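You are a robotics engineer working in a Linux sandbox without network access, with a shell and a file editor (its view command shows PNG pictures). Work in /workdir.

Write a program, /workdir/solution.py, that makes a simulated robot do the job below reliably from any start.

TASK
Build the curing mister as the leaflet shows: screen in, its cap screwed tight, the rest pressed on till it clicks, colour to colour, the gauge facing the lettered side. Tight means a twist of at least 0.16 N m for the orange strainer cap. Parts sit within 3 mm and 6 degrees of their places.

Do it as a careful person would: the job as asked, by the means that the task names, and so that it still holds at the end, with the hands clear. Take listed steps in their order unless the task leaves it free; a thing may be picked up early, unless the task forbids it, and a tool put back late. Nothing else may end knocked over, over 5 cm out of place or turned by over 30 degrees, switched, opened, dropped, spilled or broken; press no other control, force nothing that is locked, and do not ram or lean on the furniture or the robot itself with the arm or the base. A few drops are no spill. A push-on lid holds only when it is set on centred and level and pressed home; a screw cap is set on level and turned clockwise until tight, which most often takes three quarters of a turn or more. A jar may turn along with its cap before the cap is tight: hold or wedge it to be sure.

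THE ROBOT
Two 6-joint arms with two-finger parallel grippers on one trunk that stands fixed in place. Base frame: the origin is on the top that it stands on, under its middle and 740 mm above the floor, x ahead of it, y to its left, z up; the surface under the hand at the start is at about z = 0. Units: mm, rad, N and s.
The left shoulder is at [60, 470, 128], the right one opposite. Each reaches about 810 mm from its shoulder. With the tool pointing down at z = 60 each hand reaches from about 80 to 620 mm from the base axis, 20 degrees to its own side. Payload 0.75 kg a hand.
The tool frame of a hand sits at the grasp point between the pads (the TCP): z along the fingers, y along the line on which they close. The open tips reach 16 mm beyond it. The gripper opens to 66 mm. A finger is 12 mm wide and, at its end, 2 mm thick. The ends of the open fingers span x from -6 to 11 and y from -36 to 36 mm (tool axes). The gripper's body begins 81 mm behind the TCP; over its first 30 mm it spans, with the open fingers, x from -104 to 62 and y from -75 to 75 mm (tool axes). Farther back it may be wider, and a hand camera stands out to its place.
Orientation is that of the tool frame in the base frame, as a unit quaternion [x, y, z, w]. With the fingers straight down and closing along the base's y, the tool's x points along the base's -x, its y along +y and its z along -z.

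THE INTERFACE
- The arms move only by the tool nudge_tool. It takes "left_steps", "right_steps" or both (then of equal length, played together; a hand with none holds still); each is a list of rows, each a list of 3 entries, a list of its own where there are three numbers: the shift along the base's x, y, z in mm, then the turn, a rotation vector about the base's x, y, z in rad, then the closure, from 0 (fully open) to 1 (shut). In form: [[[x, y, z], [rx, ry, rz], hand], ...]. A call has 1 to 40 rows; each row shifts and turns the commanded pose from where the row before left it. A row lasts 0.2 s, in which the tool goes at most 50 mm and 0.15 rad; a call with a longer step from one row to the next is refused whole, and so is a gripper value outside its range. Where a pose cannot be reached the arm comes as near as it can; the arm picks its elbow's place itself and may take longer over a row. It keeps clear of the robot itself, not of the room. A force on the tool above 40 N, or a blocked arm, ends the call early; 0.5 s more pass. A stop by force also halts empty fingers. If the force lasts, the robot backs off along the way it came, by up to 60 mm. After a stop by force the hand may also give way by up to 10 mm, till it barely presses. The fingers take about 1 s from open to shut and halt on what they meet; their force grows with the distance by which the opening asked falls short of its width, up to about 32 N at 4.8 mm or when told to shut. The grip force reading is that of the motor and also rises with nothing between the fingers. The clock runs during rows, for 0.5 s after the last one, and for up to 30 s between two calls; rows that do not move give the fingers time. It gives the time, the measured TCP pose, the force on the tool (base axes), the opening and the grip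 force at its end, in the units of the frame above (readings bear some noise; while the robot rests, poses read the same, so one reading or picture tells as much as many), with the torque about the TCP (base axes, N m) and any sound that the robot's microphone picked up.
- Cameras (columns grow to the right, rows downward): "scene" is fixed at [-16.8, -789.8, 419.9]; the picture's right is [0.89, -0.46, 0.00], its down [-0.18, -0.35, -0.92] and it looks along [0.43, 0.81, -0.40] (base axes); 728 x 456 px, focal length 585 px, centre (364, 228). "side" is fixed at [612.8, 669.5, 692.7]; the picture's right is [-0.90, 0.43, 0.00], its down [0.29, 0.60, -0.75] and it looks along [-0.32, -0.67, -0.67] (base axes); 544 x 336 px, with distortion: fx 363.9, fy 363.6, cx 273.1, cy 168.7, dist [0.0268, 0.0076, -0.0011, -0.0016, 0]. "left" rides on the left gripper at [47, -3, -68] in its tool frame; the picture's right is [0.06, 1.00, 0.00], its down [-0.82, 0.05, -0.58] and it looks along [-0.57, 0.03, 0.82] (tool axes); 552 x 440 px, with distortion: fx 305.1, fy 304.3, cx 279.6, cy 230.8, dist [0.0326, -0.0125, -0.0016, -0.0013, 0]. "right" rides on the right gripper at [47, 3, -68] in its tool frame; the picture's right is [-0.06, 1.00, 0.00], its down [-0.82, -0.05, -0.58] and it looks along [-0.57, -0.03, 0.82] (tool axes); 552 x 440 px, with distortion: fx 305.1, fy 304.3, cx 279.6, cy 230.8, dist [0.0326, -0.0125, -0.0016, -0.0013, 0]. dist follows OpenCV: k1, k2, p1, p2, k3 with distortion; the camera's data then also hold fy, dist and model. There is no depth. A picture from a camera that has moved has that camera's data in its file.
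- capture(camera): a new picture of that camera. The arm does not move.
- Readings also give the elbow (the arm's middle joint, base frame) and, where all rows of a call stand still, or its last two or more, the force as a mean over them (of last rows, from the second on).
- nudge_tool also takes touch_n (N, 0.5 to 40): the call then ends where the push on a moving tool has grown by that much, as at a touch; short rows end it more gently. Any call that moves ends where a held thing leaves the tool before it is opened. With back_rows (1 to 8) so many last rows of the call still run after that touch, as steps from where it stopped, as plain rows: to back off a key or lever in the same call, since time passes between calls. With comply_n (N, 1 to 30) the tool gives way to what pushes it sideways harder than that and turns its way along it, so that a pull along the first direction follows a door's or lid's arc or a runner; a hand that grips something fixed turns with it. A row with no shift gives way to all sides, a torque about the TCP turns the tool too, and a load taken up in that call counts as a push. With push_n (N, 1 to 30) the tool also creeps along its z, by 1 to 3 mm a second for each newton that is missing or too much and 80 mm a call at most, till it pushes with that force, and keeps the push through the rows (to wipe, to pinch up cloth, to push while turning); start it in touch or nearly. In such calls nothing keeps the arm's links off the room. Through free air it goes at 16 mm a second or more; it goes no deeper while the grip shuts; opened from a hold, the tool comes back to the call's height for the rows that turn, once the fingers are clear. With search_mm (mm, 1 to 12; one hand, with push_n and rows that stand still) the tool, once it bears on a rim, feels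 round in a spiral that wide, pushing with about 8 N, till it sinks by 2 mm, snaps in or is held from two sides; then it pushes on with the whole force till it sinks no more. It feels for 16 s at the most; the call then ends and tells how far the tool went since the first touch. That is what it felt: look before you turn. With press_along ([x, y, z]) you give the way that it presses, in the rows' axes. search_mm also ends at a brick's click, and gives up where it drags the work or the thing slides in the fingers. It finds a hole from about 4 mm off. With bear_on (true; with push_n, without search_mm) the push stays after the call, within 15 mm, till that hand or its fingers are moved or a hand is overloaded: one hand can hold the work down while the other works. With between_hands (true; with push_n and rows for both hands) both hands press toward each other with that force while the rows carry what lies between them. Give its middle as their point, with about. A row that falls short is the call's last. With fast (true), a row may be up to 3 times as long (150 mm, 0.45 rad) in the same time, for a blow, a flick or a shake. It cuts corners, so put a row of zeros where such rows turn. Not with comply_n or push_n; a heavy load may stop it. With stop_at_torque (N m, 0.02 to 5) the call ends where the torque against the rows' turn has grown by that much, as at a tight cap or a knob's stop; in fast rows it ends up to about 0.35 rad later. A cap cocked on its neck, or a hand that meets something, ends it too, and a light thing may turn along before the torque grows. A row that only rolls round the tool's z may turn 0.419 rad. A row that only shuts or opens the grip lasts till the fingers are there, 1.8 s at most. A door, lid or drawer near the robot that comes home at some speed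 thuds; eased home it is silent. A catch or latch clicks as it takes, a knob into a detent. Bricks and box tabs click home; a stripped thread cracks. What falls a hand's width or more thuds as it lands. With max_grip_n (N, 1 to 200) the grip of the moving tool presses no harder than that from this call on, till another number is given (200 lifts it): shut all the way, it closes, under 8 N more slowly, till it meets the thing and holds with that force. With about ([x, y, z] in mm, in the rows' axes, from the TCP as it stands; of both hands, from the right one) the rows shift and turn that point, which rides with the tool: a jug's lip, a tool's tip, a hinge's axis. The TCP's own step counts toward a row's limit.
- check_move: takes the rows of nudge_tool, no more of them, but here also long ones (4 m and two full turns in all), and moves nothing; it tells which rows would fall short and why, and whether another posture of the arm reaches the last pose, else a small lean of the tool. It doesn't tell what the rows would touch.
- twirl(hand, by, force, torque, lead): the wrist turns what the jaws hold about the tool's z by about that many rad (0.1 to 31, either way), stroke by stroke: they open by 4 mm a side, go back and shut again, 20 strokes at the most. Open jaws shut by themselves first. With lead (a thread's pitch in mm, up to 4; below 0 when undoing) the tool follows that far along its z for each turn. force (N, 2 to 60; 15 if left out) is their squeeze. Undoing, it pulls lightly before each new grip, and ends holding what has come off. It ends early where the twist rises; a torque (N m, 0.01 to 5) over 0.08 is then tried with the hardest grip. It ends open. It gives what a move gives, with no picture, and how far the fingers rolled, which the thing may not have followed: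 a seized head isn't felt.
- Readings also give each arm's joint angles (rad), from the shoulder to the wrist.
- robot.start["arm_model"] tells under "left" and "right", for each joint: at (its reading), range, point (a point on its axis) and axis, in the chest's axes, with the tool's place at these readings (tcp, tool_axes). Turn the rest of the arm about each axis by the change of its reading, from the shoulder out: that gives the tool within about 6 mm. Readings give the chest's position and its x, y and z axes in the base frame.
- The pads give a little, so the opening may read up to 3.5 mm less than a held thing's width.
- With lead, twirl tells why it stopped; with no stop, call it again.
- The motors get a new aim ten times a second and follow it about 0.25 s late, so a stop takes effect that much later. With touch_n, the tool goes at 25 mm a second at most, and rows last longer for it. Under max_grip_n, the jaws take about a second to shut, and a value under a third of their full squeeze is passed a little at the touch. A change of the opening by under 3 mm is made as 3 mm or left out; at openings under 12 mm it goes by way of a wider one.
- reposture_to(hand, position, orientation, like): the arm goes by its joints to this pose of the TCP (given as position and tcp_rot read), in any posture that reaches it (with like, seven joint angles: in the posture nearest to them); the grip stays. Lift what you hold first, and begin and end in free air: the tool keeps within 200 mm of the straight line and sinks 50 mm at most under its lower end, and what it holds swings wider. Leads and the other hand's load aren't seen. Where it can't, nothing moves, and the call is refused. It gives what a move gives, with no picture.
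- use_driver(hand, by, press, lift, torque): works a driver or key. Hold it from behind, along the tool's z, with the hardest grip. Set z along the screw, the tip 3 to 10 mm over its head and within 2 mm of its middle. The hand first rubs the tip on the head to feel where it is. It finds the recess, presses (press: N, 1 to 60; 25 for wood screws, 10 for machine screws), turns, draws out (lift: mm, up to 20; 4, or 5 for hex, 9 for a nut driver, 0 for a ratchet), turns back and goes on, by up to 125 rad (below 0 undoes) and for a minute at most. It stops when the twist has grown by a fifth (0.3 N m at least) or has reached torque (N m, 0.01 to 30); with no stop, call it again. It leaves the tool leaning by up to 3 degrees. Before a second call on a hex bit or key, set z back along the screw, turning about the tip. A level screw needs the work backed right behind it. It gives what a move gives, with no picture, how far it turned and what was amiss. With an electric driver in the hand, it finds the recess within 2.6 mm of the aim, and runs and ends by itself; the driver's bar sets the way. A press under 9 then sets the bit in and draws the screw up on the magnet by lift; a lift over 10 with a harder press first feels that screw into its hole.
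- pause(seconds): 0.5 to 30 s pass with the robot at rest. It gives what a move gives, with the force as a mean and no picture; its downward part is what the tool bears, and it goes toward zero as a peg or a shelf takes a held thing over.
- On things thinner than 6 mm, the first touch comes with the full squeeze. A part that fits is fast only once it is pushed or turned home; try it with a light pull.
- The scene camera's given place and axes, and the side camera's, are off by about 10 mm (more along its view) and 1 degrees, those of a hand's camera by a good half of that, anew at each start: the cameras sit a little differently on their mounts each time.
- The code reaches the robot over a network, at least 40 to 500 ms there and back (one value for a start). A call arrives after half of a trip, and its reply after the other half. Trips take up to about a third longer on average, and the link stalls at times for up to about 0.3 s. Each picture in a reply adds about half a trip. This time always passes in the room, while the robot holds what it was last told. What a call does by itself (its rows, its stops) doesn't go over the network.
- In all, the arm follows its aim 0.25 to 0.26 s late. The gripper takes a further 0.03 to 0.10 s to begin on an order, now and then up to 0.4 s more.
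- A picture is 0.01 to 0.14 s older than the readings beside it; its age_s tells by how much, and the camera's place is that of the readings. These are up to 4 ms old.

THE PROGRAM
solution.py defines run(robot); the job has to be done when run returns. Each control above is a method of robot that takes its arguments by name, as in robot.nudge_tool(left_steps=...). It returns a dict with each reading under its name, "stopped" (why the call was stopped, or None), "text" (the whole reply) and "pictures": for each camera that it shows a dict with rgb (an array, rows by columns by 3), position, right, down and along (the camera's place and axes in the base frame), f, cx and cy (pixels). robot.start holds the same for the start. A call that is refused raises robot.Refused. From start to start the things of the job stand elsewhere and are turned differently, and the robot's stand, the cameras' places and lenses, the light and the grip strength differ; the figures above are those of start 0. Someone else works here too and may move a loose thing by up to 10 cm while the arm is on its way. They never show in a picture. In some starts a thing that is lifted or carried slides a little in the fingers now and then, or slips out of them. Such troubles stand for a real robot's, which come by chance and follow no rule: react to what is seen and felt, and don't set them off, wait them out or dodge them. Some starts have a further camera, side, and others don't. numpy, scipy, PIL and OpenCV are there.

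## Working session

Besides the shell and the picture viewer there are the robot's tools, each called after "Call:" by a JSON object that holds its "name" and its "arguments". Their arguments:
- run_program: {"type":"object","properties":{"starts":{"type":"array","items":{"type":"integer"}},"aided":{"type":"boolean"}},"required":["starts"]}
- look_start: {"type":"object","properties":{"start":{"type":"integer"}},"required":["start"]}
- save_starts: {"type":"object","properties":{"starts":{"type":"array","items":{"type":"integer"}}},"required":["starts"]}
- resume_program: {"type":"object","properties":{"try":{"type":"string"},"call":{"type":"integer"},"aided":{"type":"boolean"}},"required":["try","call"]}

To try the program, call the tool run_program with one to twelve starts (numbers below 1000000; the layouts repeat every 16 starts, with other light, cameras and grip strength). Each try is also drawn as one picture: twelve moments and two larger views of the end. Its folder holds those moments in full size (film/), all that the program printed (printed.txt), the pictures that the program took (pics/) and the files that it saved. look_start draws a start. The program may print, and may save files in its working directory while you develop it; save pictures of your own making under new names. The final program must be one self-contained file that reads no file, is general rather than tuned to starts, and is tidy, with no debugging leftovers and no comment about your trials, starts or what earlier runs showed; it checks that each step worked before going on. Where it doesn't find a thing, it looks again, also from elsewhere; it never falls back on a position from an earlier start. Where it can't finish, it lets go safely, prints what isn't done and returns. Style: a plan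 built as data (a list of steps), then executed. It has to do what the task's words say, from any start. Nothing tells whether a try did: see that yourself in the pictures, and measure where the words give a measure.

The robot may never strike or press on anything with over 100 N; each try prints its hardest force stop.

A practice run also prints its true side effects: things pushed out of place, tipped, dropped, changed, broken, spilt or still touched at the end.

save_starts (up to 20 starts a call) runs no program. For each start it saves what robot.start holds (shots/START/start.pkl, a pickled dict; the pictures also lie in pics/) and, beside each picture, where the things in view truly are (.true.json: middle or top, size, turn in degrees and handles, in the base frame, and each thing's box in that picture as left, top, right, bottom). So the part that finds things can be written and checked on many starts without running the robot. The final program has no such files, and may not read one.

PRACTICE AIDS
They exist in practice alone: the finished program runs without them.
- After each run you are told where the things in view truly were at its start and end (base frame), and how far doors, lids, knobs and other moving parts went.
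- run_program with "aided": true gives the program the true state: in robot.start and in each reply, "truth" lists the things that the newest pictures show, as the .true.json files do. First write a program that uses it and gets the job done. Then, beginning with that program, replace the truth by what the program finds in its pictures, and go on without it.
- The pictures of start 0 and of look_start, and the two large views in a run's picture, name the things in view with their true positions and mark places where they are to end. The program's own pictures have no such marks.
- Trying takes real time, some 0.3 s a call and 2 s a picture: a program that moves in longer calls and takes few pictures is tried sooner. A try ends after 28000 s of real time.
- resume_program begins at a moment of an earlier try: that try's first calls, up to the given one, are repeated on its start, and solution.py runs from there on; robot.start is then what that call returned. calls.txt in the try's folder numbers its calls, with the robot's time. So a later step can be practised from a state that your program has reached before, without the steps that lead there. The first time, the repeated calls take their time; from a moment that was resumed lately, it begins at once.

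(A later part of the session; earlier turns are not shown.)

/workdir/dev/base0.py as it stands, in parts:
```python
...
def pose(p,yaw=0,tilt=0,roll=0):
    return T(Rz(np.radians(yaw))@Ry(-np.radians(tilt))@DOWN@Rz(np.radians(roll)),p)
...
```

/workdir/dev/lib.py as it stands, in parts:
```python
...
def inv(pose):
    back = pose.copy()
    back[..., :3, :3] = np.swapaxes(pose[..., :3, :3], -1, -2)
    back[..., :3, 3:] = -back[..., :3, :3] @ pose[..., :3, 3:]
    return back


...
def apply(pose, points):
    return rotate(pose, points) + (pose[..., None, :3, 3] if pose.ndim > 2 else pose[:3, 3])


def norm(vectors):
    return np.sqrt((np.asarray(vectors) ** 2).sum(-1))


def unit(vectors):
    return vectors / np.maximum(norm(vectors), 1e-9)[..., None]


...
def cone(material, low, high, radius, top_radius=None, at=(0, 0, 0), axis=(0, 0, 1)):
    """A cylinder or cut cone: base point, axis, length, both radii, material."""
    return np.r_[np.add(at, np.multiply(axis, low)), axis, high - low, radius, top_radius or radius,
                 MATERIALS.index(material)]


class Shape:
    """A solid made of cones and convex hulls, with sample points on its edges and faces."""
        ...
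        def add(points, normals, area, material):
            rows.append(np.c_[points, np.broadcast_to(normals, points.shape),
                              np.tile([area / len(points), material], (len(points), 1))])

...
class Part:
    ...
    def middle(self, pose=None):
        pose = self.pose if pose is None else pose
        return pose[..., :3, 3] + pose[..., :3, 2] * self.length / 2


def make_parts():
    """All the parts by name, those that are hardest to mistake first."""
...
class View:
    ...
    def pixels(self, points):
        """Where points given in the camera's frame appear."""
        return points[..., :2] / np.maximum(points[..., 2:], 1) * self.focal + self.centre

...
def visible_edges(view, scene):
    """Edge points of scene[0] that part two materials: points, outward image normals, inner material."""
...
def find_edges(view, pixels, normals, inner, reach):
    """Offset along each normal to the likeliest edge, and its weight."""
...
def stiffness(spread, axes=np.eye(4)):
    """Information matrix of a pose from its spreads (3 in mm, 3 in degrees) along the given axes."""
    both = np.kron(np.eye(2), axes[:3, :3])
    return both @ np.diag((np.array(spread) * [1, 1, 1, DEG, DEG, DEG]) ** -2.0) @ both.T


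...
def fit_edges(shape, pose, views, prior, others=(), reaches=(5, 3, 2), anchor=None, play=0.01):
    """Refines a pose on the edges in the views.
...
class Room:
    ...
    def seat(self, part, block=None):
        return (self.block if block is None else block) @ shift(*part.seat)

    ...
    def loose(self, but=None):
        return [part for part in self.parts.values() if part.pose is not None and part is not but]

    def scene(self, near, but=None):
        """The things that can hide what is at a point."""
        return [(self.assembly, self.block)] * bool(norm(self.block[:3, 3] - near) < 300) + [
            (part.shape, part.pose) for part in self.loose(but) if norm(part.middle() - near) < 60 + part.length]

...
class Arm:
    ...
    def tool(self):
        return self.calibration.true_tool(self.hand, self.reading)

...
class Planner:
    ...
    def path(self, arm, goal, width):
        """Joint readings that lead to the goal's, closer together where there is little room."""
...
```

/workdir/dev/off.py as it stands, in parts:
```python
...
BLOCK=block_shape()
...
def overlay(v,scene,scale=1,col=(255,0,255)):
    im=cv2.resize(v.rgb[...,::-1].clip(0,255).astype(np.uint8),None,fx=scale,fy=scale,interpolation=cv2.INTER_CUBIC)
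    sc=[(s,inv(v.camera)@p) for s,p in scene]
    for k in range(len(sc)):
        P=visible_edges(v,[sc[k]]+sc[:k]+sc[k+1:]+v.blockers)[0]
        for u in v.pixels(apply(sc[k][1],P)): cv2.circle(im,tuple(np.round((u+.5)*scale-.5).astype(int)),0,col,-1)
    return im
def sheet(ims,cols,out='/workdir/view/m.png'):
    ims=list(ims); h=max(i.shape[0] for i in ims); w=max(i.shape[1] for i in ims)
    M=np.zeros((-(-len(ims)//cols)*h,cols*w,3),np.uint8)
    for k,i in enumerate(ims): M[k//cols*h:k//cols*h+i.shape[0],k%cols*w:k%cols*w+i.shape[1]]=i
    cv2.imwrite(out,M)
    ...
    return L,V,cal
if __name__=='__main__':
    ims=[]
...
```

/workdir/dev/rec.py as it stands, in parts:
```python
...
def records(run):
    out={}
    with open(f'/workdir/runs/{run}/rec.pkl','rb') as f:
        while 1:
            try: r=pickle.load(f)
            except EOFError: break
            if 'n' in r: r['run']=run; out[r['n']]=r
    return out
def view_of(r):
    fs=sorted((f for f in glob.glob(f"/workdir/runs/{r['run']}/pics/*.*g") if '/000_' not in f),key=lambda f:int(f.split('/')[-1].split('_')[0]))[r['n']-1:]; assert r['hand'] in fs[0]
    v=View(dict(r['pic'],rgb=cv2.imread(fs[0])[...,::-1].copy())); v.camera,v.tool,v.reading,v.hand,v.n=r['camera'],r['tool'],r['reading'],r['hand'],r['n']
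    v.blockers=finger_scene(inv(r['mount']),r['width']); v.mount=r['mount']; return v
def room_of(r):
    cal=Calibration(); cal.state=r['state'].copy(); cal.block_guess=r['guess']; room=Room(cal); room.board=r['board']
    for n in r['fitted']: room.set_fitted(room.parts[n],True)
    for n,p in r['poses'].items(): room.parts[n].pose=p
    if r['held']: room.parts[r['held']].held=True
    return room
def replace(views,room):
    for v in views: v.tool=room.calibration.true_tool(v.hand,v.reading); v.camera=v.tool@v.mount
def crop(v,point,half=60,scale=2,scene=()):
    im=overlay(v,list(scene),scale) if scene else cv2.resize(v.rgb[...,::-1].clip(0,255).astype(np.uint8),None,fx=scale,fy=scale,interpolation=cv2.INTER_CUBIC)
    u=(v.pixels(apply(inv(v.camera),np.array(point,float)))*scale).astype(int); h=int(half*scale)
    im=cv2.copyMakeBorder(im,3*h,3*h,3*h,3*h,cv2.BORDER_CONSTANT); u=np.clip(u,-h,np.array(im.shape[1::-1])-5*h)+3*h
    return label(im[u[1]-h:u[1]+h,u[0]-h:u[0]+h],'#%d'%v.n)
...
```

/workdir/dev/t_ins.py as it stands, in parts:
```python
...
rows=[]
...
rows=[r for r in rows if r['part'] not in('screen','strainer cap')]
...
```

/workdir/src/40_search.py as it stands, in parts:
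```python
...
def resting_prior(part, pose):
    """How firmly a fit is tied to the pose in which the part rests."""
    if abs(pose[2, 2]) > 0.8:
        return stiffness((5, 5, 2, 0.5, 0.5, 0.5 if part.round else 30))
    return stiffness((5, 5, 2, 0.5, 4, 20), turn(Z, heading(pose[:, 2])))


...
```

```bash
cd /workdir && cat > /tmp/a.py <<'E'
import sys; sys.path.insert(0,'/workdir/dev'); sys.argv=['','018']
from t_ins import *
prev=None
for i,r in enumerate(rows):
    if 'in' not in r or (i and 'in' not in rows[i-1] and rows[i-1]['part']==r['part']):
        print(r['run'],'%-13s'%r['part'],r['hand'][0],'%4.0f'%r['lean'],'q2 %.2f'%r['q'][2],r['start'].round(1),r['end'].round(1),r['end2'].round(1) if 'end2' in r else '', 'IN' if 'in' in r else '')
E
python3 /tmp/a.py
```

```text
32 green nozzle  r  -46 q2 1.23 [-0.1  0.1  3.4] [-0.9  0.6  0.6] [-0.2  0.4 -1.4] 
32 green nozzle  r  -45 q2 1.23 [ 0.5 -0.8  1. ] [-1.   0.2 -2.8] [-0.5  0.2 -4.3] IN
32 red nozzle    r  -65 q2 0.97 [-0.5 -0.2  1.8] [-1.8  0.5 -1.4] [-2.   0.5 -4. ] 
32 red nozzle    r  -66 q2 0.98 [0.2 0.4 1. ] [-0.8  0.5 -1.8] [-1.   0.3 -4.2] IN
32 yellow knob   l  -41 q2 1.87 [-0.6 -0.4  0.4] [-1.7 -0.8 -0.1] [-3.8 -1.  -0.2] 
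32 yellow knob   l  -41 q2 1.85 [ 0.3 -0.1  2.6] [-0.6  0.2  0.2] [-2.5  1.  -6.4] IN
32 red knob      l  -10 q2 1.82 [-0.2  0.3  1.3] [-0.2  0.7  0.3] [-0.3  0.9  0.3] 
32 red knob      l  -10 q2 1.81 [-0.   0.7  2.8] [-0.9  1.3 -5.7]  IN
33 red riser     r   54 q2 1.03 [-0.6  0.1  2.6] [ 1.1 -2.9  1.4] [ 2.3 -4.4  1.6] 
33 red riser     r   54 q2 1.02 [-0.2 -0.1  1.9] [-0.6 -1.1 -6. ]  IN
33 green nozzle  r   30 q2 1.07 [0.1 0.2 1.3] [-1.2 -1.1  0.3] [ 0.2 -1.6 -2.3] 
33 green nozzle  r   30 q2 1.06 [ 0.7 -0.   0.6] [ 1.6 -0.3  0.4] [ 1.9 -0.7  0.5] 
33 green nozzle  r   30 q2 1.05 [0.2 0.2 3.5] [ 2.3 -0.5  0.3] [3.3 0.1 0.5] 
33 green nozzle  r   30 q2 1.05 [0.1 1.2 1.2] [ 2.8 -0.3  0.4] [ 3.8 -0.3  0.3] 
33 green nozzle  r   30 q2 1.04 [0.  0.5 1.7] [ 0.1 -1.8 -3.5] [ 0.9 -2.1 -4.9] IN
33 yellow nozzle r   54 q2 1.05 [0.2 0.8 0.7] [ 0.4 -0.8  0.8] [ 0.5 -1.   0.8] 
33 yellow nozzle r   53 q2 1.04 [-1.1 -0.2  4.1] [-2.4  0.2  0.6] [-2.4 -1.1 -4.1] IN
33 red nozzle    r   44 q2 0.87 [ 1.4 -0.1  5.4] [-0.   0.9  0.5] [1.2 0.1 0.2] 
33 red nozzle    r   44 q2 0.88 [ 0.3 -0.3  0.1] [-1.2 -1.5 -5. ]  IN
33 gauge         l   43 q2 1.12 [-0.1  0.4  2.3] [ 2.1 -0.   2.3] [ 3.4 -1.9  2.3] 
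33 gauge         l   46 q2 1.10 [ 1.1 -0.6  2.3] [ 1.6 -0.6  2.3] [ 2.3 -0.6  2.3] 
33 gauge         l   47 q2 1.09 [ 0.9 -0.   2.5] [ 1.8 -2.9  2.2] [ 3.9 -2.9  2.3] 
33 gauge         l   48 q2 1.08 [0.3 0.1 2.5] [ 1.1 -0.1  2.5] [ 1.3 -0.4  2.2] 
33 gauge         l   48 q2 1.11 [ 0.4 -0.4  1.9] [ 2.4 -0.2  2. ] [ 3.5 -1.9  2. ] 
33 gauge         l   49 q2 1.10 [ 0.5 -0.6  2.7] [ 2.8 -2.1  2.4] [ 4.6 -1.6  2.2] 
33 gauge         l  -12 q2 1.66 [-0.4  0.7 -0. ] [-0.7  0.6 -5.9]  IN
33 green knob    r   -8 q2 1.14 [ 0.  -0.6  3.3] [-0.8  0.3  1.3] [-1.   0.2  1.3] 
33 green knob    r   -8 q2 1.14 [-0.2 -0.3  2.8] [-1.   0.2  1.1] [-2.5  0.8 -6.4] IN
33 red knob      r  -20 q2 0.99 [ 0.6 -0.4  3.9] [-0.1 -0.6  1.3] [-0.9 -0.6  1.2] 
33 red knob      r  -20 q2 1.00 [-0.3 -0.5  1. ] [-1.6 -0.8  1.1] [-2.   0.3 -4.8] IN
34 green riser   r  -33 q2 1.67 [-2.  -0.4  1.8] [-6.2 -0.8  1.4] [-7.1 -0.4  1.7] 
34 green riser   r  -34 q2 1.70 [-0.7  0.2  2.5] [-4.3  0.2  2.1] [-5.  -0.1  2.1] 
34 green riser   r  -37 q2 1.74 [-0.6 -0.3  2.5] [-3.5  0.7  1.8] [-3.5  1.   1.6] 
34 green riser   r  -38 q2 1.77 [0.  0.4 3.4] [-3.2 -2.1  2.3] [-3.5 -2.3  2.2] 
34 green riser   r  -37 q2 1.75 [ 1.8 -0.3  3.9] [-2.3  1.4  2.5] [-3.9  1.9  2.6] 
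34 green riser   r  -38 q2 1.76 [-2.3  0.7  1.9] [-4.8 -0.3  2. ] [-5.8 -1.   1.9] 
34 yellow riser  r  -32 q2 1.56 [ 1.1 -0.1  4.3] [-3.9  0.3  2.9] [-4.1  0.4  2.3] 
34 yellow riser  r  -36 q2 1.61 [-2.2  0.5  3.1] [-4.5 -0.1  1.7] [-5.  -0.7  1.6] 
34 yellow riser  r  -35 q2 1.60 [1.  0.1 3.9] [ 2.8  0.2 -6.7]  IN
34 yellow nozzle r   46 q2 1.61 [0.2 0.2 2.1] [2.1 0.7 0.2] [2.3 1.  0.2] 
34 yellow nozzle r   47 q2 1.63 [-0.3  0.4  3.2] [1.9 0.  0.4] [ 2.4 -0.2  0.3] 
34 yellow nozzle r   31 q2 1.35 [-5.1 -0.3  4.2] [-2.4  0.2  1.4] [-1.6  0.6 -1. ] 
34 yellow nozzle r   46 q2 1.60 [ 5.3 -0.6 -0.2] [ 5.3  0.7 -0.1] [ 6.9  0.6 -1. ] 
34 yellow nozzle r   46 q2 1.60 [-0.3 -0.3  3.9] [ 1.8 -1.1  0.2] [0.5 0.4 0.4] 
34 yellow nozzle r   47 q2 1.61 [ 0.1 -0.8  1.4] [ 2.3 -0.4  0.4] [2.3 0.7 0.5] 
34 red nozzle    r  -64 q2 1.15 [0.  0.6 1.7] [-0.1  1.  -0.2] [ 0.   1.2 -3.4] 
34 red nozzle    r  -64 q2 1.14 [-0.3 -0.5  2.2] [-0.6  0.4 -1.8] [-0.4  0.6 -4.5] IN
34 yellow nozzle r   34 q2 1.32 [0.2 0.4 1.1] [ 3.9 -0.5  0.6] [5.  0.8 0.6] 
34 yellow nozzle r   34 q2 1.30 [ 0.1 -0.3  1.6] [2.1 1.8 0.3] [3.5 1.1 0.5] 
34 yellow nozzle r   34 q2 1.31 [ 0.2 -0.5  3.7] [1.6 0.4 0.4] [3.8 0.3 0.4] 
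34 yellow nozzle r   34 q2 1.31 [-0.1 -0.4  1.6] [3.  2.3 0.4] [4.1 1.7 0.6] 
34 yellow nozzle r   34 q2 1.31 [ 0.3 -0.5  3. ] [-0.3 -0.5  0.4] [ 3.2 -1.   0.3] 
34 yellow nozzle r   34 q2 1.29 [-0.6 -0.1  3.4] [ 1.6  1.8 -0.1] [ 3.   2.5 -0.1] 
34 yellow nozzle l    1 q2 1.10 [0.2 0.2 3.2] [ 0.4 -0.7 -1.7] [ 0.3 -1.2 -5. ] IN
34 red knob      l  -24 q2 1.36 [-0.5  0.2  1.3] [-0.2  1.2  0.9] [-0.3  1.7  0.8] 
34 red knob      l  -23 q2 1.36 [-0.4 -0.3  3.3] [-1.6 -1.2 -5.4]  IN
35 green knob    l  -11 q2 1.88 [-0.2 -0.7  2.3] [-1.  -2.2  0.7] [-1.8 -2.9  0.5] 
35 green knob    l  -11 q2 1.88 [-1.3  0.1  1.9] [-1.8  0.3 -6.7]  IN
36 green riser   r  -46 q2 1.13 [-0.  -0.4  2.8] [-1.5  0.2  2.5] [-1.9  0.8  3. ] 
36 green riser   r  -46 q2 1.13 [-0.7 -0.6  3. ] [-3.4  0.5  2.4] [-3.5  0.4  2.4] 
36 green riser   r  -46 q2 1.14 [-0.1  0.6  3.8] [-2.1  0.4  2.6] [-2.9 -0.7  2.7] 
36 green riser   r  -47 q2 1.15 [-0.1 -0.7  4. ] [-1.4  0.6  2.6] [-2.3  1.1  2.7] 
36 green riser   r  -45 q2 1.13 [1.  0.1 1.8] [ 1.1  0.7 -6.9]  IN
36 yellow riser  r  -35 q2 1.25 [-0.7 -0.   2.6] [-3.   0.9  1.8] [-3.9  1.9  1.8] 
36 yellow riser  r  -40 q2 1.36 [-0.8 -0.7  2.5] [-3.4 -1.2  2.5] [-4.6 -1.1  2.1] 
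36 yellow riser  r  -43 q2 1.41 [-0.9  0.2  2.9] [-3.1  1.4  2.5] [-3.3  0.   2.1] 
36 yellow riser  r  -45 q2 1.45 [-1.1 -0.2  2.5] [-3.4 -0.1  2. ] [-3.9 -0.4  2. ] 
36 red riser     r  -45 q2 1.67 [-0.4  0.5  2.3] [-2.1  1.5  2.5] [-3.1  1.6  2.4] 
36 red riser     r  -44 q2 1.67 [ 0.5 -1.8  4.8] [ 0.6  0.6 -7.3]  IN
36 yellow nozzle r   62 q2 1.12 [0.6 0.6 0.7] [ 1.   0.3 -1.2] [ 1.   0.2 -4. ] 
36 yellow nozzle r   65 q2 1.14 [ 1.1 -0.8  1.3] [ 1.9 -2.3  1.3] [ 2.7 -2.8  1.3] 
36 yellow nozzle r   65 q2 1.16 [ 0.4 -0.4  3.6] [ 2.4 -0.1  1. ] [3.1 0.1 1.2] 
36 yellow nozzle r   65 q2 1.14 [0.1 0.4 3.3] [ 0.6  0.8 -4.2]  IN
36 gauge         l   44 q2 1.33 [ 0.1 -0.4  2.9] [2.2 0.1 1.8] [ 4.3 -1.4  1.8] 
36 gauge         l   46 q2 1.34 [ 1.6 -0.1  2.6] [ 0.2 -1.8 -8. ]  IN
36 red knob      r  -33 q2 1.01 [-1.  -1.4  2.2] [-0.4 -0.6 -0.5] [-1.3 -1.3 -0.4] 
36 red knob      r  -33 q2 1.01 [-0.4 -0.3  2.6] [-2.4 -1.6 -0.3] [-3.9 -1.  -0.2] 
36 red knob      r  -33 q2 1.00 [0.  0.1 0.7] [ -1.1   1.9 -10. ]  IN
36 drain cap     r    2 q2 1.30 [-1.5  0.1  1.2] [ 0.4 -0.8  0.5] [ 0.7 -1.5  0.1] 
36 drain cap     r    1 q2 1.27 [ 0.7 -0.1  3.5] [ 2.  -0.4  0.3] [ 2.3 -0.6  0.2] 
36 drain cap     r    2 q2 1.30 [-0.3 -0.1  1.5] [-0.7 -0.5  0.3] [-0.4  1.1 -7.8] IN
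37 yellow riser  r  -48 q2 1.15 [-0.1  0.5  3.2] [-2.   2.2  3.1] [-3.   1.2  3.1] 
37 yellow riser  r  -48 q2 1.14 [-0.7  0.1  4.2] [-2.2  0.   2.6] [-2.6  0.   2.6] 
37 yellow riser  r  -48 q2 1.14 [-1.   0.7  2.1] [-0.4  0.9 -6.5]  IN
37 green nozzle  l    3 q2 1.06 [0.2 0.6 0.6] [ 0.3  0.1 -2. ] [ 0.4 -0.3 -1.9] 
37 green nozzle  l    2 q2 1.08 [ 0.1 -0.6  0.8] [ 0.7 -0.7 -1.8] [ 0.3 -0.6 -4. ] 
37 green nozzle  l    2 q2 1.06 [0.1 0.2 2.3] [ 0.9 -0.2 -5. ]  IN
37 green knob    r  -53 q2 0.82 [-1.2  0.5  1.6] [-4.4  0.7  1.5] [-4.5  1.4  1.4] 
37 green knob    r  -53 q2 0.81 [ 0.9 -2.2  1.7] [-1.2 -2.   1.3] [-2.  -3.   1.5] 
37 green knob    r  -52 q2 0.81 [0.4 0.6 3.8] [ 1.   1.7 -7.8]  IN
37 yellow knob   r  -42 q2 1.00 [ 0.7 -1.4  2. ] [-0.3 -2.5  1.2] [-0.6 -4.2  1.1] 
37 yellow knob   r  -41 q2 0.98 [ 0.7 -0.7  1.3] [-0.4  1.  -6.9]  IN
38 red riser     r    0 q2 1.07 [-0.2 -0.2  2.5] [ 4.1 -1.8 -3.9] [ 4.3 -1.9 -4. ] 
38 red riser     r    0 q2 1.08 [0.3 0.1 2.4] [ 2.8 -1.3  1.2] [ 3.1 -1.4  0.9] 
38 green nozzle  r    2 q2 1.20 [ 1.1 -0.9  2.3] [ 0.3 -0.9  1.2] [-0.  -0.7  1.1] 
38 green nozzle  r    2 q2 1.19 [ 0.  -0.1  2.9] [-1.4  0.6 -4.8]  IN
39 red riser     r   36 q2 0.90 [0.3 0.5 3.2] [3.  0.1 2.5] [ 3.9 -0.5  2.5] 
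39 red riser     r   42 q2 1.09 [ 0.4 -0.8  2.8] [ 3.4 -3.3  3.1] [ 4.3 -1.5  2.8] 
39 red riser     r   45 q2 1.13 [ 0.6 -0.5  4.6] [ 2.6 -2.5  2.9] [ 3.2 -1.9  2.9] 
39 red riser     r   45 q2 1.16 [ 0.2 -0.3  3.4] [-0.2  0.4 -8.5]  IN
39 green riser   r  -56 q2 1.16 [ 0.1 -0.2  3. ] [-1.2 -1.5  2.8] [-1.4 -0.7  3. ] 
39 green riser   r  -55 q2 1.16 [-0.1 -0.7  2.8] [-3.8 -0.6  2.8] [-3.1 -1.4  2.8] 
39 green riser   r  -54 q2 1.15 [ 3.7 -0.9  2.8] [ 3.7  1.  -7.9]  IN
39 yellow nozzle l   41 q2 1.81 [-1.  -0.6  1.6] [ 0.9 -0.4 -1.4] [ 0.7 -0.5 -3.2] 
39 yellow nozzle l   47 q2 1.90 [ 1.7 -0.1  3.3] [ 2.   0.3 -2.7] [ 2.4  0.1 -4.2] IN
39 hose tail     l   38 q2 1.21 [-1.5  0.4  2.2] [-1.2  0.6  1.9] [-1.4  0.6  1.5] 
39 hose tail     l   37 q2 1.23 [0.1 0.1 4.9] [-0.9  2.   4.3] [-1.   2.3  3.9] 
39 hose tail     l   34 q2 1.29 [0.9 1.3 1.7] [ 2.5  0.2 -8.5]  IN
```

```bash
cd /workdir && cat > dev/seated.py <<'E'
import sys; sys.path.insert(0,'/workdir/dev')
from rec import *
def gather(runs,name,far=190,most=60):
    out=[]
    for run in runs:
        R=records(run)
        for n,r in R.items():
            if name in r['fitted'] and not (name.endswith('riser') and name.replace('riser','nozzle') in r['fitted']):
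                room=room_of(r); p=room.parts[name]; c=apply(inv(r['camera']),p.middle(room.seat(p)))
                el=np.degrees(np.arcsin(unit(r['camera'][:3,3]-p.middle(room.seat(p)))[2]))
                if c[2]>40 and norm(c)<far and abs(c[0]/c[2])<.7 and -.6<c[1]/c[2]<.1: out.append((norm(c)+el*1.5,r))
    out.sort(key=lambda x:x[0]); res=[]
    for _,r in out[:most]:
        v=view_of(r); room=room_of(r); held=[(room.parts[r['held']].shape,r['tool']@r['grasp'])] if r['held'] else []
        parts=[(room.parts[k].shape,room.seat(room.parts[k])) for k in r['fitted']]
        f=fit_edges(BLOCK,room.block,[v],stiffness((1,1,1,.3,.3,.3)),held+parts,(6,4,3,2,2))
        if f.support>.7 and f.count>150:
            others=[(BLOCK,f.pose)]+held+[(room.parts[k].shape,room.seat(room.parts[k],f.pose)) for k in r['fitted'] if k!=name]
            res.append((v,room.seat(room.parts[name],f.pose),others,room.parts[name]))
    return res
RUNS=['018_start%d'%s for s in range(32,40)]
if __name__=='__main__':
    ims=[]
    for name in sys.argv[1:]:
        for v,P,others,p in gather(RUNS,name,most=9)[:8:2]:
            d=norm(v.camera[:3,3]-p.middle(P)); half=int(300*(p.length/2+10)/d)
            ims.append(cv2.resize(crop(v,p.middle(P),half,int(np.ceil(200/half)),[(p.shape,P)]),(400,400),interpolation=cv2.INTER_AREA))
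    sheet(ims,4)
E
sed -i 's/cv2.circle(im,tuple(np.round((u+.5)\*scale-.5).astype(int)),0,col,-1)/cv2.circle(im,tuple(np.round((u+.5)*scale-.5).astype(int)),int(scale>=3),col,-1)/' dev/off.py; python3 dev/seated.py "red riser" "green knob" "gauge"
```

```text
(no output)
```

View /workdir/view/m.png

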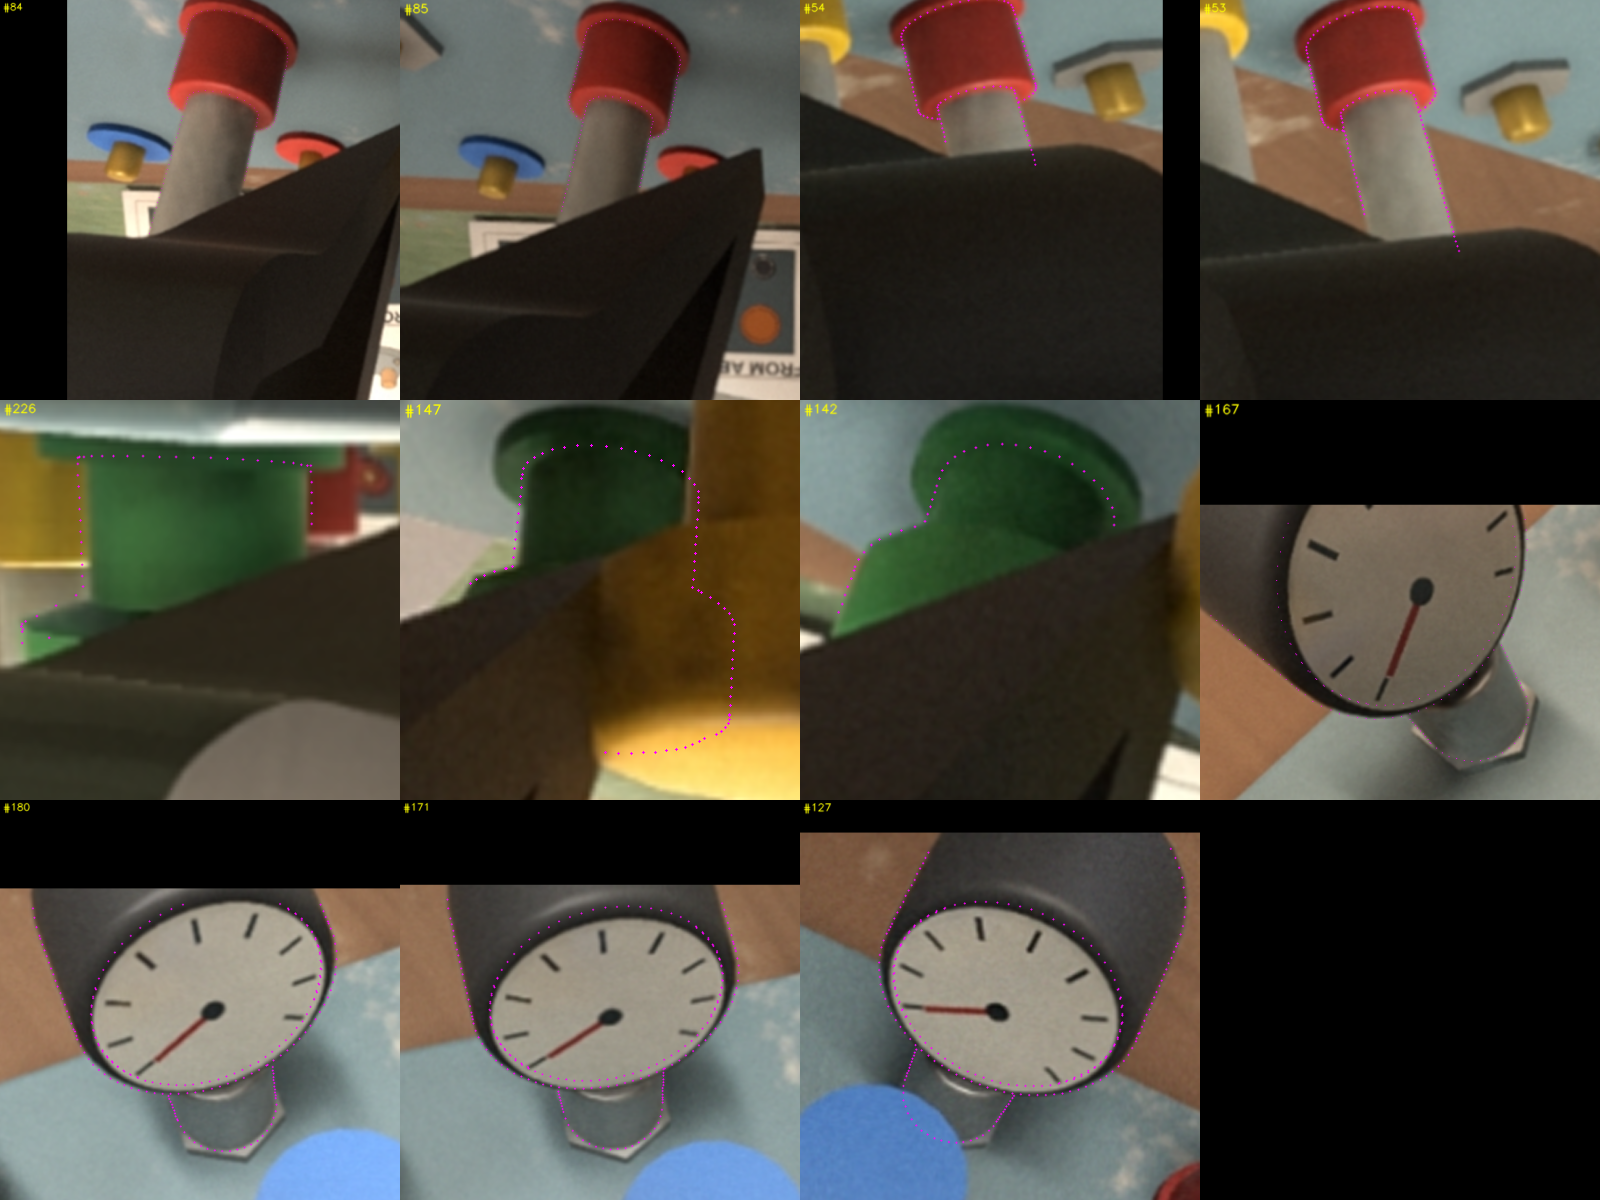

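```bash
cd /workdir && cat > dev/refine.py <<'E'
import sys; sys.path.insert(0,'/workdir/dev')
from seated import *
def riser(p,colour,length):
    return Shape([cone(colour,0,p['h']-p['c'],p['r']),cone(colour,p['h']-p['c'],p['h'],p['r'],p['r']-p['c']),cone('white',p['h'],length-p['a'],p['t']),cone('white',length-p['a'],length-p['b'],p['k']),cone('brass',length-p['b'],length-p['e'],p['s'])],face_step=5.)
def knob(p,colour,length):
    return Shape([cone(colour,0,p['a'],p['r']),cone(colour,p['a'],p['b'],p['r'],p['R']),cone(colour,p['b'],p['c'],p['R']),cone(colour,p['c'],p['L'],p['R'],p['t'])])
def nozzle(p,colour,length):
    return Shape([cone(colour,0,p['a'],p['r']),cone(colour,p['a'],p['b'],p['r'],p['t']),cone('brass',p['b'],p['L'],p['s'],p['s2'])],face_step=3.5)
def gauge(p,colour,length):
    d=dict(at=(0,0,p['z']),axis=(0,1,0))
    return Shape([cone('steel',0,p['h'],p['r']),cone('steel',p['h'],21,p['n']),cone('black',-p['f'],p['k'],p['R'],**d),cone('white',-p['g'],-p['f'],p['W'],**d)],face_step=5.)
def hose(p,colour,length): return Shape([cone('blue',0,p['h'],p['r']),cone('blue',p['h'],p['L'],p['a'],p['b'])])
def screen(p,colour,length): return Shape([cone('white',0,p['a'],p['R']),cone('mesh',p['a'],42-p['a'],p['r']),cone('white',42-p['a'],42,p['R'])])
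def drain(p,colour,length): return Shape([cone('black',0,p['a'],p['r']),cone('black',p['a'],p['L'],p['r'],p['t'])],face_step=3.)
def cap(p,colour,length): return Shape([cone('orange',0,p['a'],p['r']),cone('orange',p['a'],p['L'],p['r'],p['t'])],face_step=6.)
KINDS=dict(riser=(riser,dict(h=18.5,c=.8,r=10.5,a=14.5,t=6.9,b=10,k=8.6,e=0.,s=3.9)),knob=(knob,dict(a=12.4,r=9.6,b=15.4,R=14.4,c=25.8,L=27,t=12.5)),
 nozzle=(nozzle,dict(a=18.8,r=9.5,b=23,t=5,L=28,s=3.8,s2=3.8)),gauge=(gauge,dict(z=40,h=17.8,r=10.5,n=4.1,f=8.9,k=8.9,R=20,g=9.6,W=17.8)),
 tail=(hose,dict(h=17.6,r=10.5,L=46,a=7.7,b=6.5)),screen=(screen,dict(a=4,R=11.5,r=10.9)),drain=(drain,dict(a=19.2,r=9.45,L=20,t=8.2)),strainer=(cap,dict(a=39,r=20.7,L=42,t=17.7)))
kind=sys.argv[1]; make,par=KINDS[kind]; P0=make_parts(); names=[n for n in P0 if kind in n.split()]
data=[]
for name in names:
    for v,P,others,p in gather(RUNS,name,230,60//len(names)):
        data.append([p,[v],P,stiffness((.4,.4,.1,.5,.5,3)),others,P,'seat'])
hand=[];loose=[]
for run in RUNS:
    R=records(run); seen=set()
    for n,r in R.items():
        if r['held'] in names and (n+1 in R and R[n+1]['held']==r['held']) and R[n-1]['held']!=r['held']:
            hand.append((r,R[n+1]['grasp']))
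        if not r['held'] and n+1 in R and R[n+1]['held'] in names and n-2 in R and R[n+1]['held'] not in seen:
            seen.add(R[n+1]['held']); loose.append(([R[n-2],R[n-1],r],R[n+1]['held']))
for r,g in hand[::max(1,len(hand)//16)]:
    v=view_of(r); data.append([P0[r['held']],[v],v.tool@g,stiffness((4,.6,4,1.5,8,2),v.tool),[],v.tool@g,'hand'])
for rs,name in loose[::max(1,len(loose)//12)]:
    room=room_of(rs[-1]); p=room.parts[name]; vs=[view_of(r) for r in rs]
    if p.pose is not None: data.append([p,vs,p.pose,resting_prior(p,p.pose),room.scene(p.pose[:3,3],p),p.pose,'loose'])
def score(par,keep=False):
    shapes={n:make(par,n.split()[0],P0[n].length) for n in names}; out={}
    for d in data:
        p,vs,P,prior,others,anchor,tag=d; sh=shapes[p.name]
        f=fit_edges(sh,P,vs,prior,others,(4,3,2) if keep else (2,),anchor,play=.01)
        if keep: d[2]=f.pose
        for v in vs:
            sc=[(s,inv(v.camera)@q) for s,q in [(sh,f.pose),*others]]+v.blockers; pts,nr,inn=visible_edges(v,sc)
            if len(pts)>10:
                off,w=find_edges(v,v.pixels(apply(sc[0][1],pts)),nr,inn,3); out.setdefault(tag,[]).append(np.mean(w*np.exp(-.5*(off/.9)**2)))
    return np.mean([np.mean(x) for x in out.values()]),{k:(len(x),round(np.mean(x),3)) for k,x in out.items()}
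print(kind,score(par,True),flush=True)
for it,step in enumerate((.7,.5,.3)):
    base=score(par,True)[0]
    for k in par:
        st=step*(.5 if k in 'rRtsWn' and kind!='knob' or k in 'rR' else 1)
        lo,hi=(score({**par,k:par[k]+s*st})[0] for s in(-1,1)); cur=2*base-lo-hi
        d=np.clip((hi-lo)/(2*cur),-1.3,1.3) if cur>1e-4 else np.sign(hi-lo)*(max(hi,lo)>base+5e-4)
        new={**par,k:round(float(par[k]+d*st),2)}; s=score(new)[0]
        if s>base: par,base=new,s
    print(kind,par,score(par,True),flush=True)
E
(for k in riser gauge tail screen; do timeout 280 python3 dev/refine.py $k; done > /tmp/r1.txt 2>&1 &
for k in knob nozzle drain strainer; do timeout 280 python3 dev/refine.py $k; done > /tmp/r2.txt 2>&1; wait); cat /tmp/r1.txt /tmp/r2.txt | sed 's/np.float64//g'
```

```text
riser ((0.7386398619521121), {'seat': (46, (0.826)), 'hand': (16, (0.743)), 'loose': (36, (0.646))})
riser {'h': 18.14, 'c': 0.96, 'r': 10.44, 'a': 14.19, 't': 6.95, 'b': 9.77, 'k': 8.66, 'e': 0.91, 's': 3.86} ((0.7645497411125702), {'seat': (46, (0.856)), 'hand': (16, (0.771)), 'loose': (36, (0.667))})
riser {'h': 18.2, 'c': 0.86, 'r': 10.42, 'a': 14.05, 't': 6.96, 'b': 9.62, 'k': 8.74, 'e': 1.12, 's': 3.86} ((0.7734070558903734), {'seat': (46, (0.863)), 'hand': (16, (0.784)), 'loose': (36, (0.673))})
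riser {'h': 18.2, 'c': 0.8, 'r': 10.42, 'a': 14.05, 't': 6.96, 'b': 9.62, 'k': 8.79, 'e': 0.73, 's': 3.86} ((0.7752789960457239), {'seat': (46, (0.866)), 'hand': (16, (0.786)), 'loose': (36, (0.674))})
gauge ((0.6765163297942159), {'seat': (13, (0.726)), 'hand': (8, (0.641)), 'loose': (18, (0.663))})
/workdir/dev/lib.py:189: RuntimeWarning: invalid value encountered in scalar divide
  slope, height = (piece[8] - radius) / length, (eye - base) @ axis
/workdir/dev/lib.py:262: RuntimeWarning: invalid value encountered in divide
  slope = (cones[:, 8] - cones[:, 7]) / length
gauge {'z': 40, 'h': 17.35, 'r': 10.44, 'n': 4.1, 'f': 8.81, 'k': 9.12, 'R': 19.92, 'g': 9.83, 'W': 17.6} ((0.7051943806620723), {'seat': (13, (0.781)), 'hand': (8, (0.662)), 'loose': (18, (0.673))})
gauge {'z': 40, 'h': 17.22, 'r': 10.44, 'n': 4.19, 'f': 8.81, 'k': 9.42, 'R': 19.88, 'g': 9.83, 'W': 17.52} ((0.7217807719123986), {'seat': (13, (0.807)), 'hand': (8, (0.676)), 'loose': (18, (0.682))})
gauge {'z': 40, 'h': 17.22, 'r': 10.44, 'n': 4.19, 'f': 8.81, 'k': 9.7, 'R': 19.82, 'g': 9.86, 'W': 17.46} ((0.7332540868009797), {'seat': (13, (0.818)), 'hand': (8, (0.698)), 'loose': (18, (0.683))})
tail ((0.6690474261066642), {'seat': (2, (0.588)), 'hand': (14, (0.713)), 'loose': (24, (0.706))})
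tail {'h': 17.47, 'r': 10.48, 'L': 46, 'a': 8.61, 'b': 6.53} ((0.7003536300783568), {'seat': (2, (0.739)), 'hand': (14, (0.68)), 'loose': (24, (0.681))})
tail {'h': 17.45, 'r': 10.45, 'L': 46, 'a': 8.5, 'b': 6.59} ((0.7079131609939272), {'seat': (2, (0.755)), 'hand': (14, (0.68)), 'loose': (24, (0.688))})
tail {'h': 17.45, 'r': 10.45, 'L': 46, 'a': 8.5, 'b': 6.65} ((0.7111025608991404), {'seat': (2, (0.77)), 'hand': (14, (0.676)), 'loose': (24, (0.687))})
screen ((0.6976249414338743), {'seat': (8, (0.749)), 'hand': (9, (0.771)), 'loose': (24, (0.573))})
screen {'a': 3.91, 'R': 11.36, 'r': 10.83} ((0.7267973725285465), {'seat': (8, (0.781)), 'hand': (9, (0.778)), 'loose': (24, (0.621))})
screen {'a': 3.91, 'R': 11.36, 'r': 10.83} ((0.7257102853566426), {'seat': (8, (0.782)), 'hand': (9, (0.775)), 'loose': (24, (0.621))})
screen {'a': 3.91, 'R': 11.31, 'r': 10.83} ((0.7274489745257787), {'seat': (8, (0.791)), 'hand': (9, (0.772)), 'loose': (24, (0.619))})
knob ((0.705511857335814), {'seat': (38, (0.793)), 'hand': (30, (0.713)), 'loose': (69, (0.611))})
knob {'a': 13.1, 'r': 9.14, 'b': 15.4, 'R': 14.21, 'c': 25.9, 'L': 26.89, 't': 13.2} ((0.7728778616771743), {'seat': (38, (0.869)), 'hand': (30, (0.749)), 'loose': (69, (0.7))})
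knob {'a': 13.1, 'r': 8.92, 'b': 15.29, 'R': 14.17, 'c': 25.9, 'L': 26.89, 't': 13.2} ((0.7838431261665697), {'seat': (38, (0.877)), 'hand': (30, (0.764)), 'loose': (69, (0.711))})
knob {'a': 13.4, 'r': 8.89, 'b': 15.29, 'R': 14.17, 'c': 25.9, 'L': 26.89, 't': 13.2} ((0.7853390113397934), {'seat': (38, (0.879)), 'hand': (30, (0.766)), 'loose': (69, (0.711))})
nozzle ((0.7315566728907742), {'seat': (39, (0.779)), 'hand': (30, (0.713)), 'loose': (63, (0.702))})
nozzle {'a': 19.27, 'r': 9.5, 'b': 23, 't': 5.02, 'L': 27.89, 's': 4.15, 's2': 3.73} ((0.7746993626504656), {'seat': (39, (0.858)), 'hand': (30, (0.754)), 'loose': (63, (0.713))})
nozzle {'a': 19.18, 'r': 9.5, 'b': 23.06, 't': 5.02, 'L': 27.95, 's': 4.45, 's2': 3.61} ((0.7896101808837376), {'seat': (39, (0.867)), 'hand': (30, (0.783)), 'loose': (63, (0.719))})
nozzle {'a': 19.18, 'r': 9.5, 'b': 23.06, 't': 5.02, 'L': 27.95, 's': 4.45, 's2': 3.61} ((0.7893944536632965), {'seat': (39, (0.867)), 'hand': (30, (0.781)), 'loose': (63, (0.719))})
drain ((0.8612942308017434), {'seat': (4, (0.974)), 'hand': (9, (0.818)), 'loose': (24, (0.792))})
drain {'a': 18.75, 'r': 9.45, 'L': 20, 't': 8.55} ((0.8711993861839197), {'seat': (4, (0.98)), 'hand': (9, (0.819)), 'loose': (24, (0.815))})
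drain {'a': 18.58, 'r': 9.47, 'L': 19.8, 't': 8.55} ((0.876819121647998), {'seat': (4, (0.981)), 'hand': (9, (0.827)), 'loose': (24, (0.823))})
drain {'a': 18.41, 'r': 9.47, 'L': 19.8, 't': 8.4} ((0.8795773875032379), {'seat': (4, (0.984)), 'hand': (9, (0.83)), 'loose': (24, (0.825))})
strainer ((0.7421161052455293), {'seat': (20, (0.832)), 'hand': (7, (0.708)), 'loose': (21, (0.686))})
strainer {'a': 39.05, 'r': 20.7, 'L': 41.5, 't': 17.75} ((0.7556211755262451), {'seat': (20, (0.837)), 'hand': (7, (0.725)), 'loose': (21, (0.705))})
strainer {'a': 38.91, 'r': 20.7, 'L': 41.39, 't': 17.75} ((0.7579071731828942), {'seat': (20, (0.84)), 'hand': (7, (0.727)), 'loose': (21, (0.706))})
strainer {'a': 38.91, 'r': 20.7, 'L': 41.39, 't': 17.75} ((0.7580074438213485), {'seat': (20, (0.84)), 'hand': (7, (0.727)), 'loose': (21, (0.706))})
```

```bash
cd /workdir && cat > /tmp/a.py <<'E'
import sys; sys.path.insert(0,'/workdir/dev')
from seated import *
ims=[]
for name in ('hose tail','screen','gauge'):
  k=0
  for run in RUNS+['017_start4']:
    R=records(run)
    for n,r in R.items():
        if not r['held'] and n+1 in R and R[n+1]['held']==name:
            room=room_of(r); p=room.parts[name]
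            if abs(p.pose[2,2])<.5 and k<5:
                v=view_of(R[n-1]); k+=1
                d=norm(v.camera[:3,3]-p.middle()); half=int(300*(p.length/2+8)/d)
                ims.append(cv2.resize(crop(v,p.middle(),half,int(np.ceil(200/half))),(320,320),interpolation=cv2.INTER_AREA))
            break
  while len(ims)%5: ims.append(ims[-1]*0)
sheet(ims,5)
E
python3 /tmp/a.py
```

```text
(no output)
```

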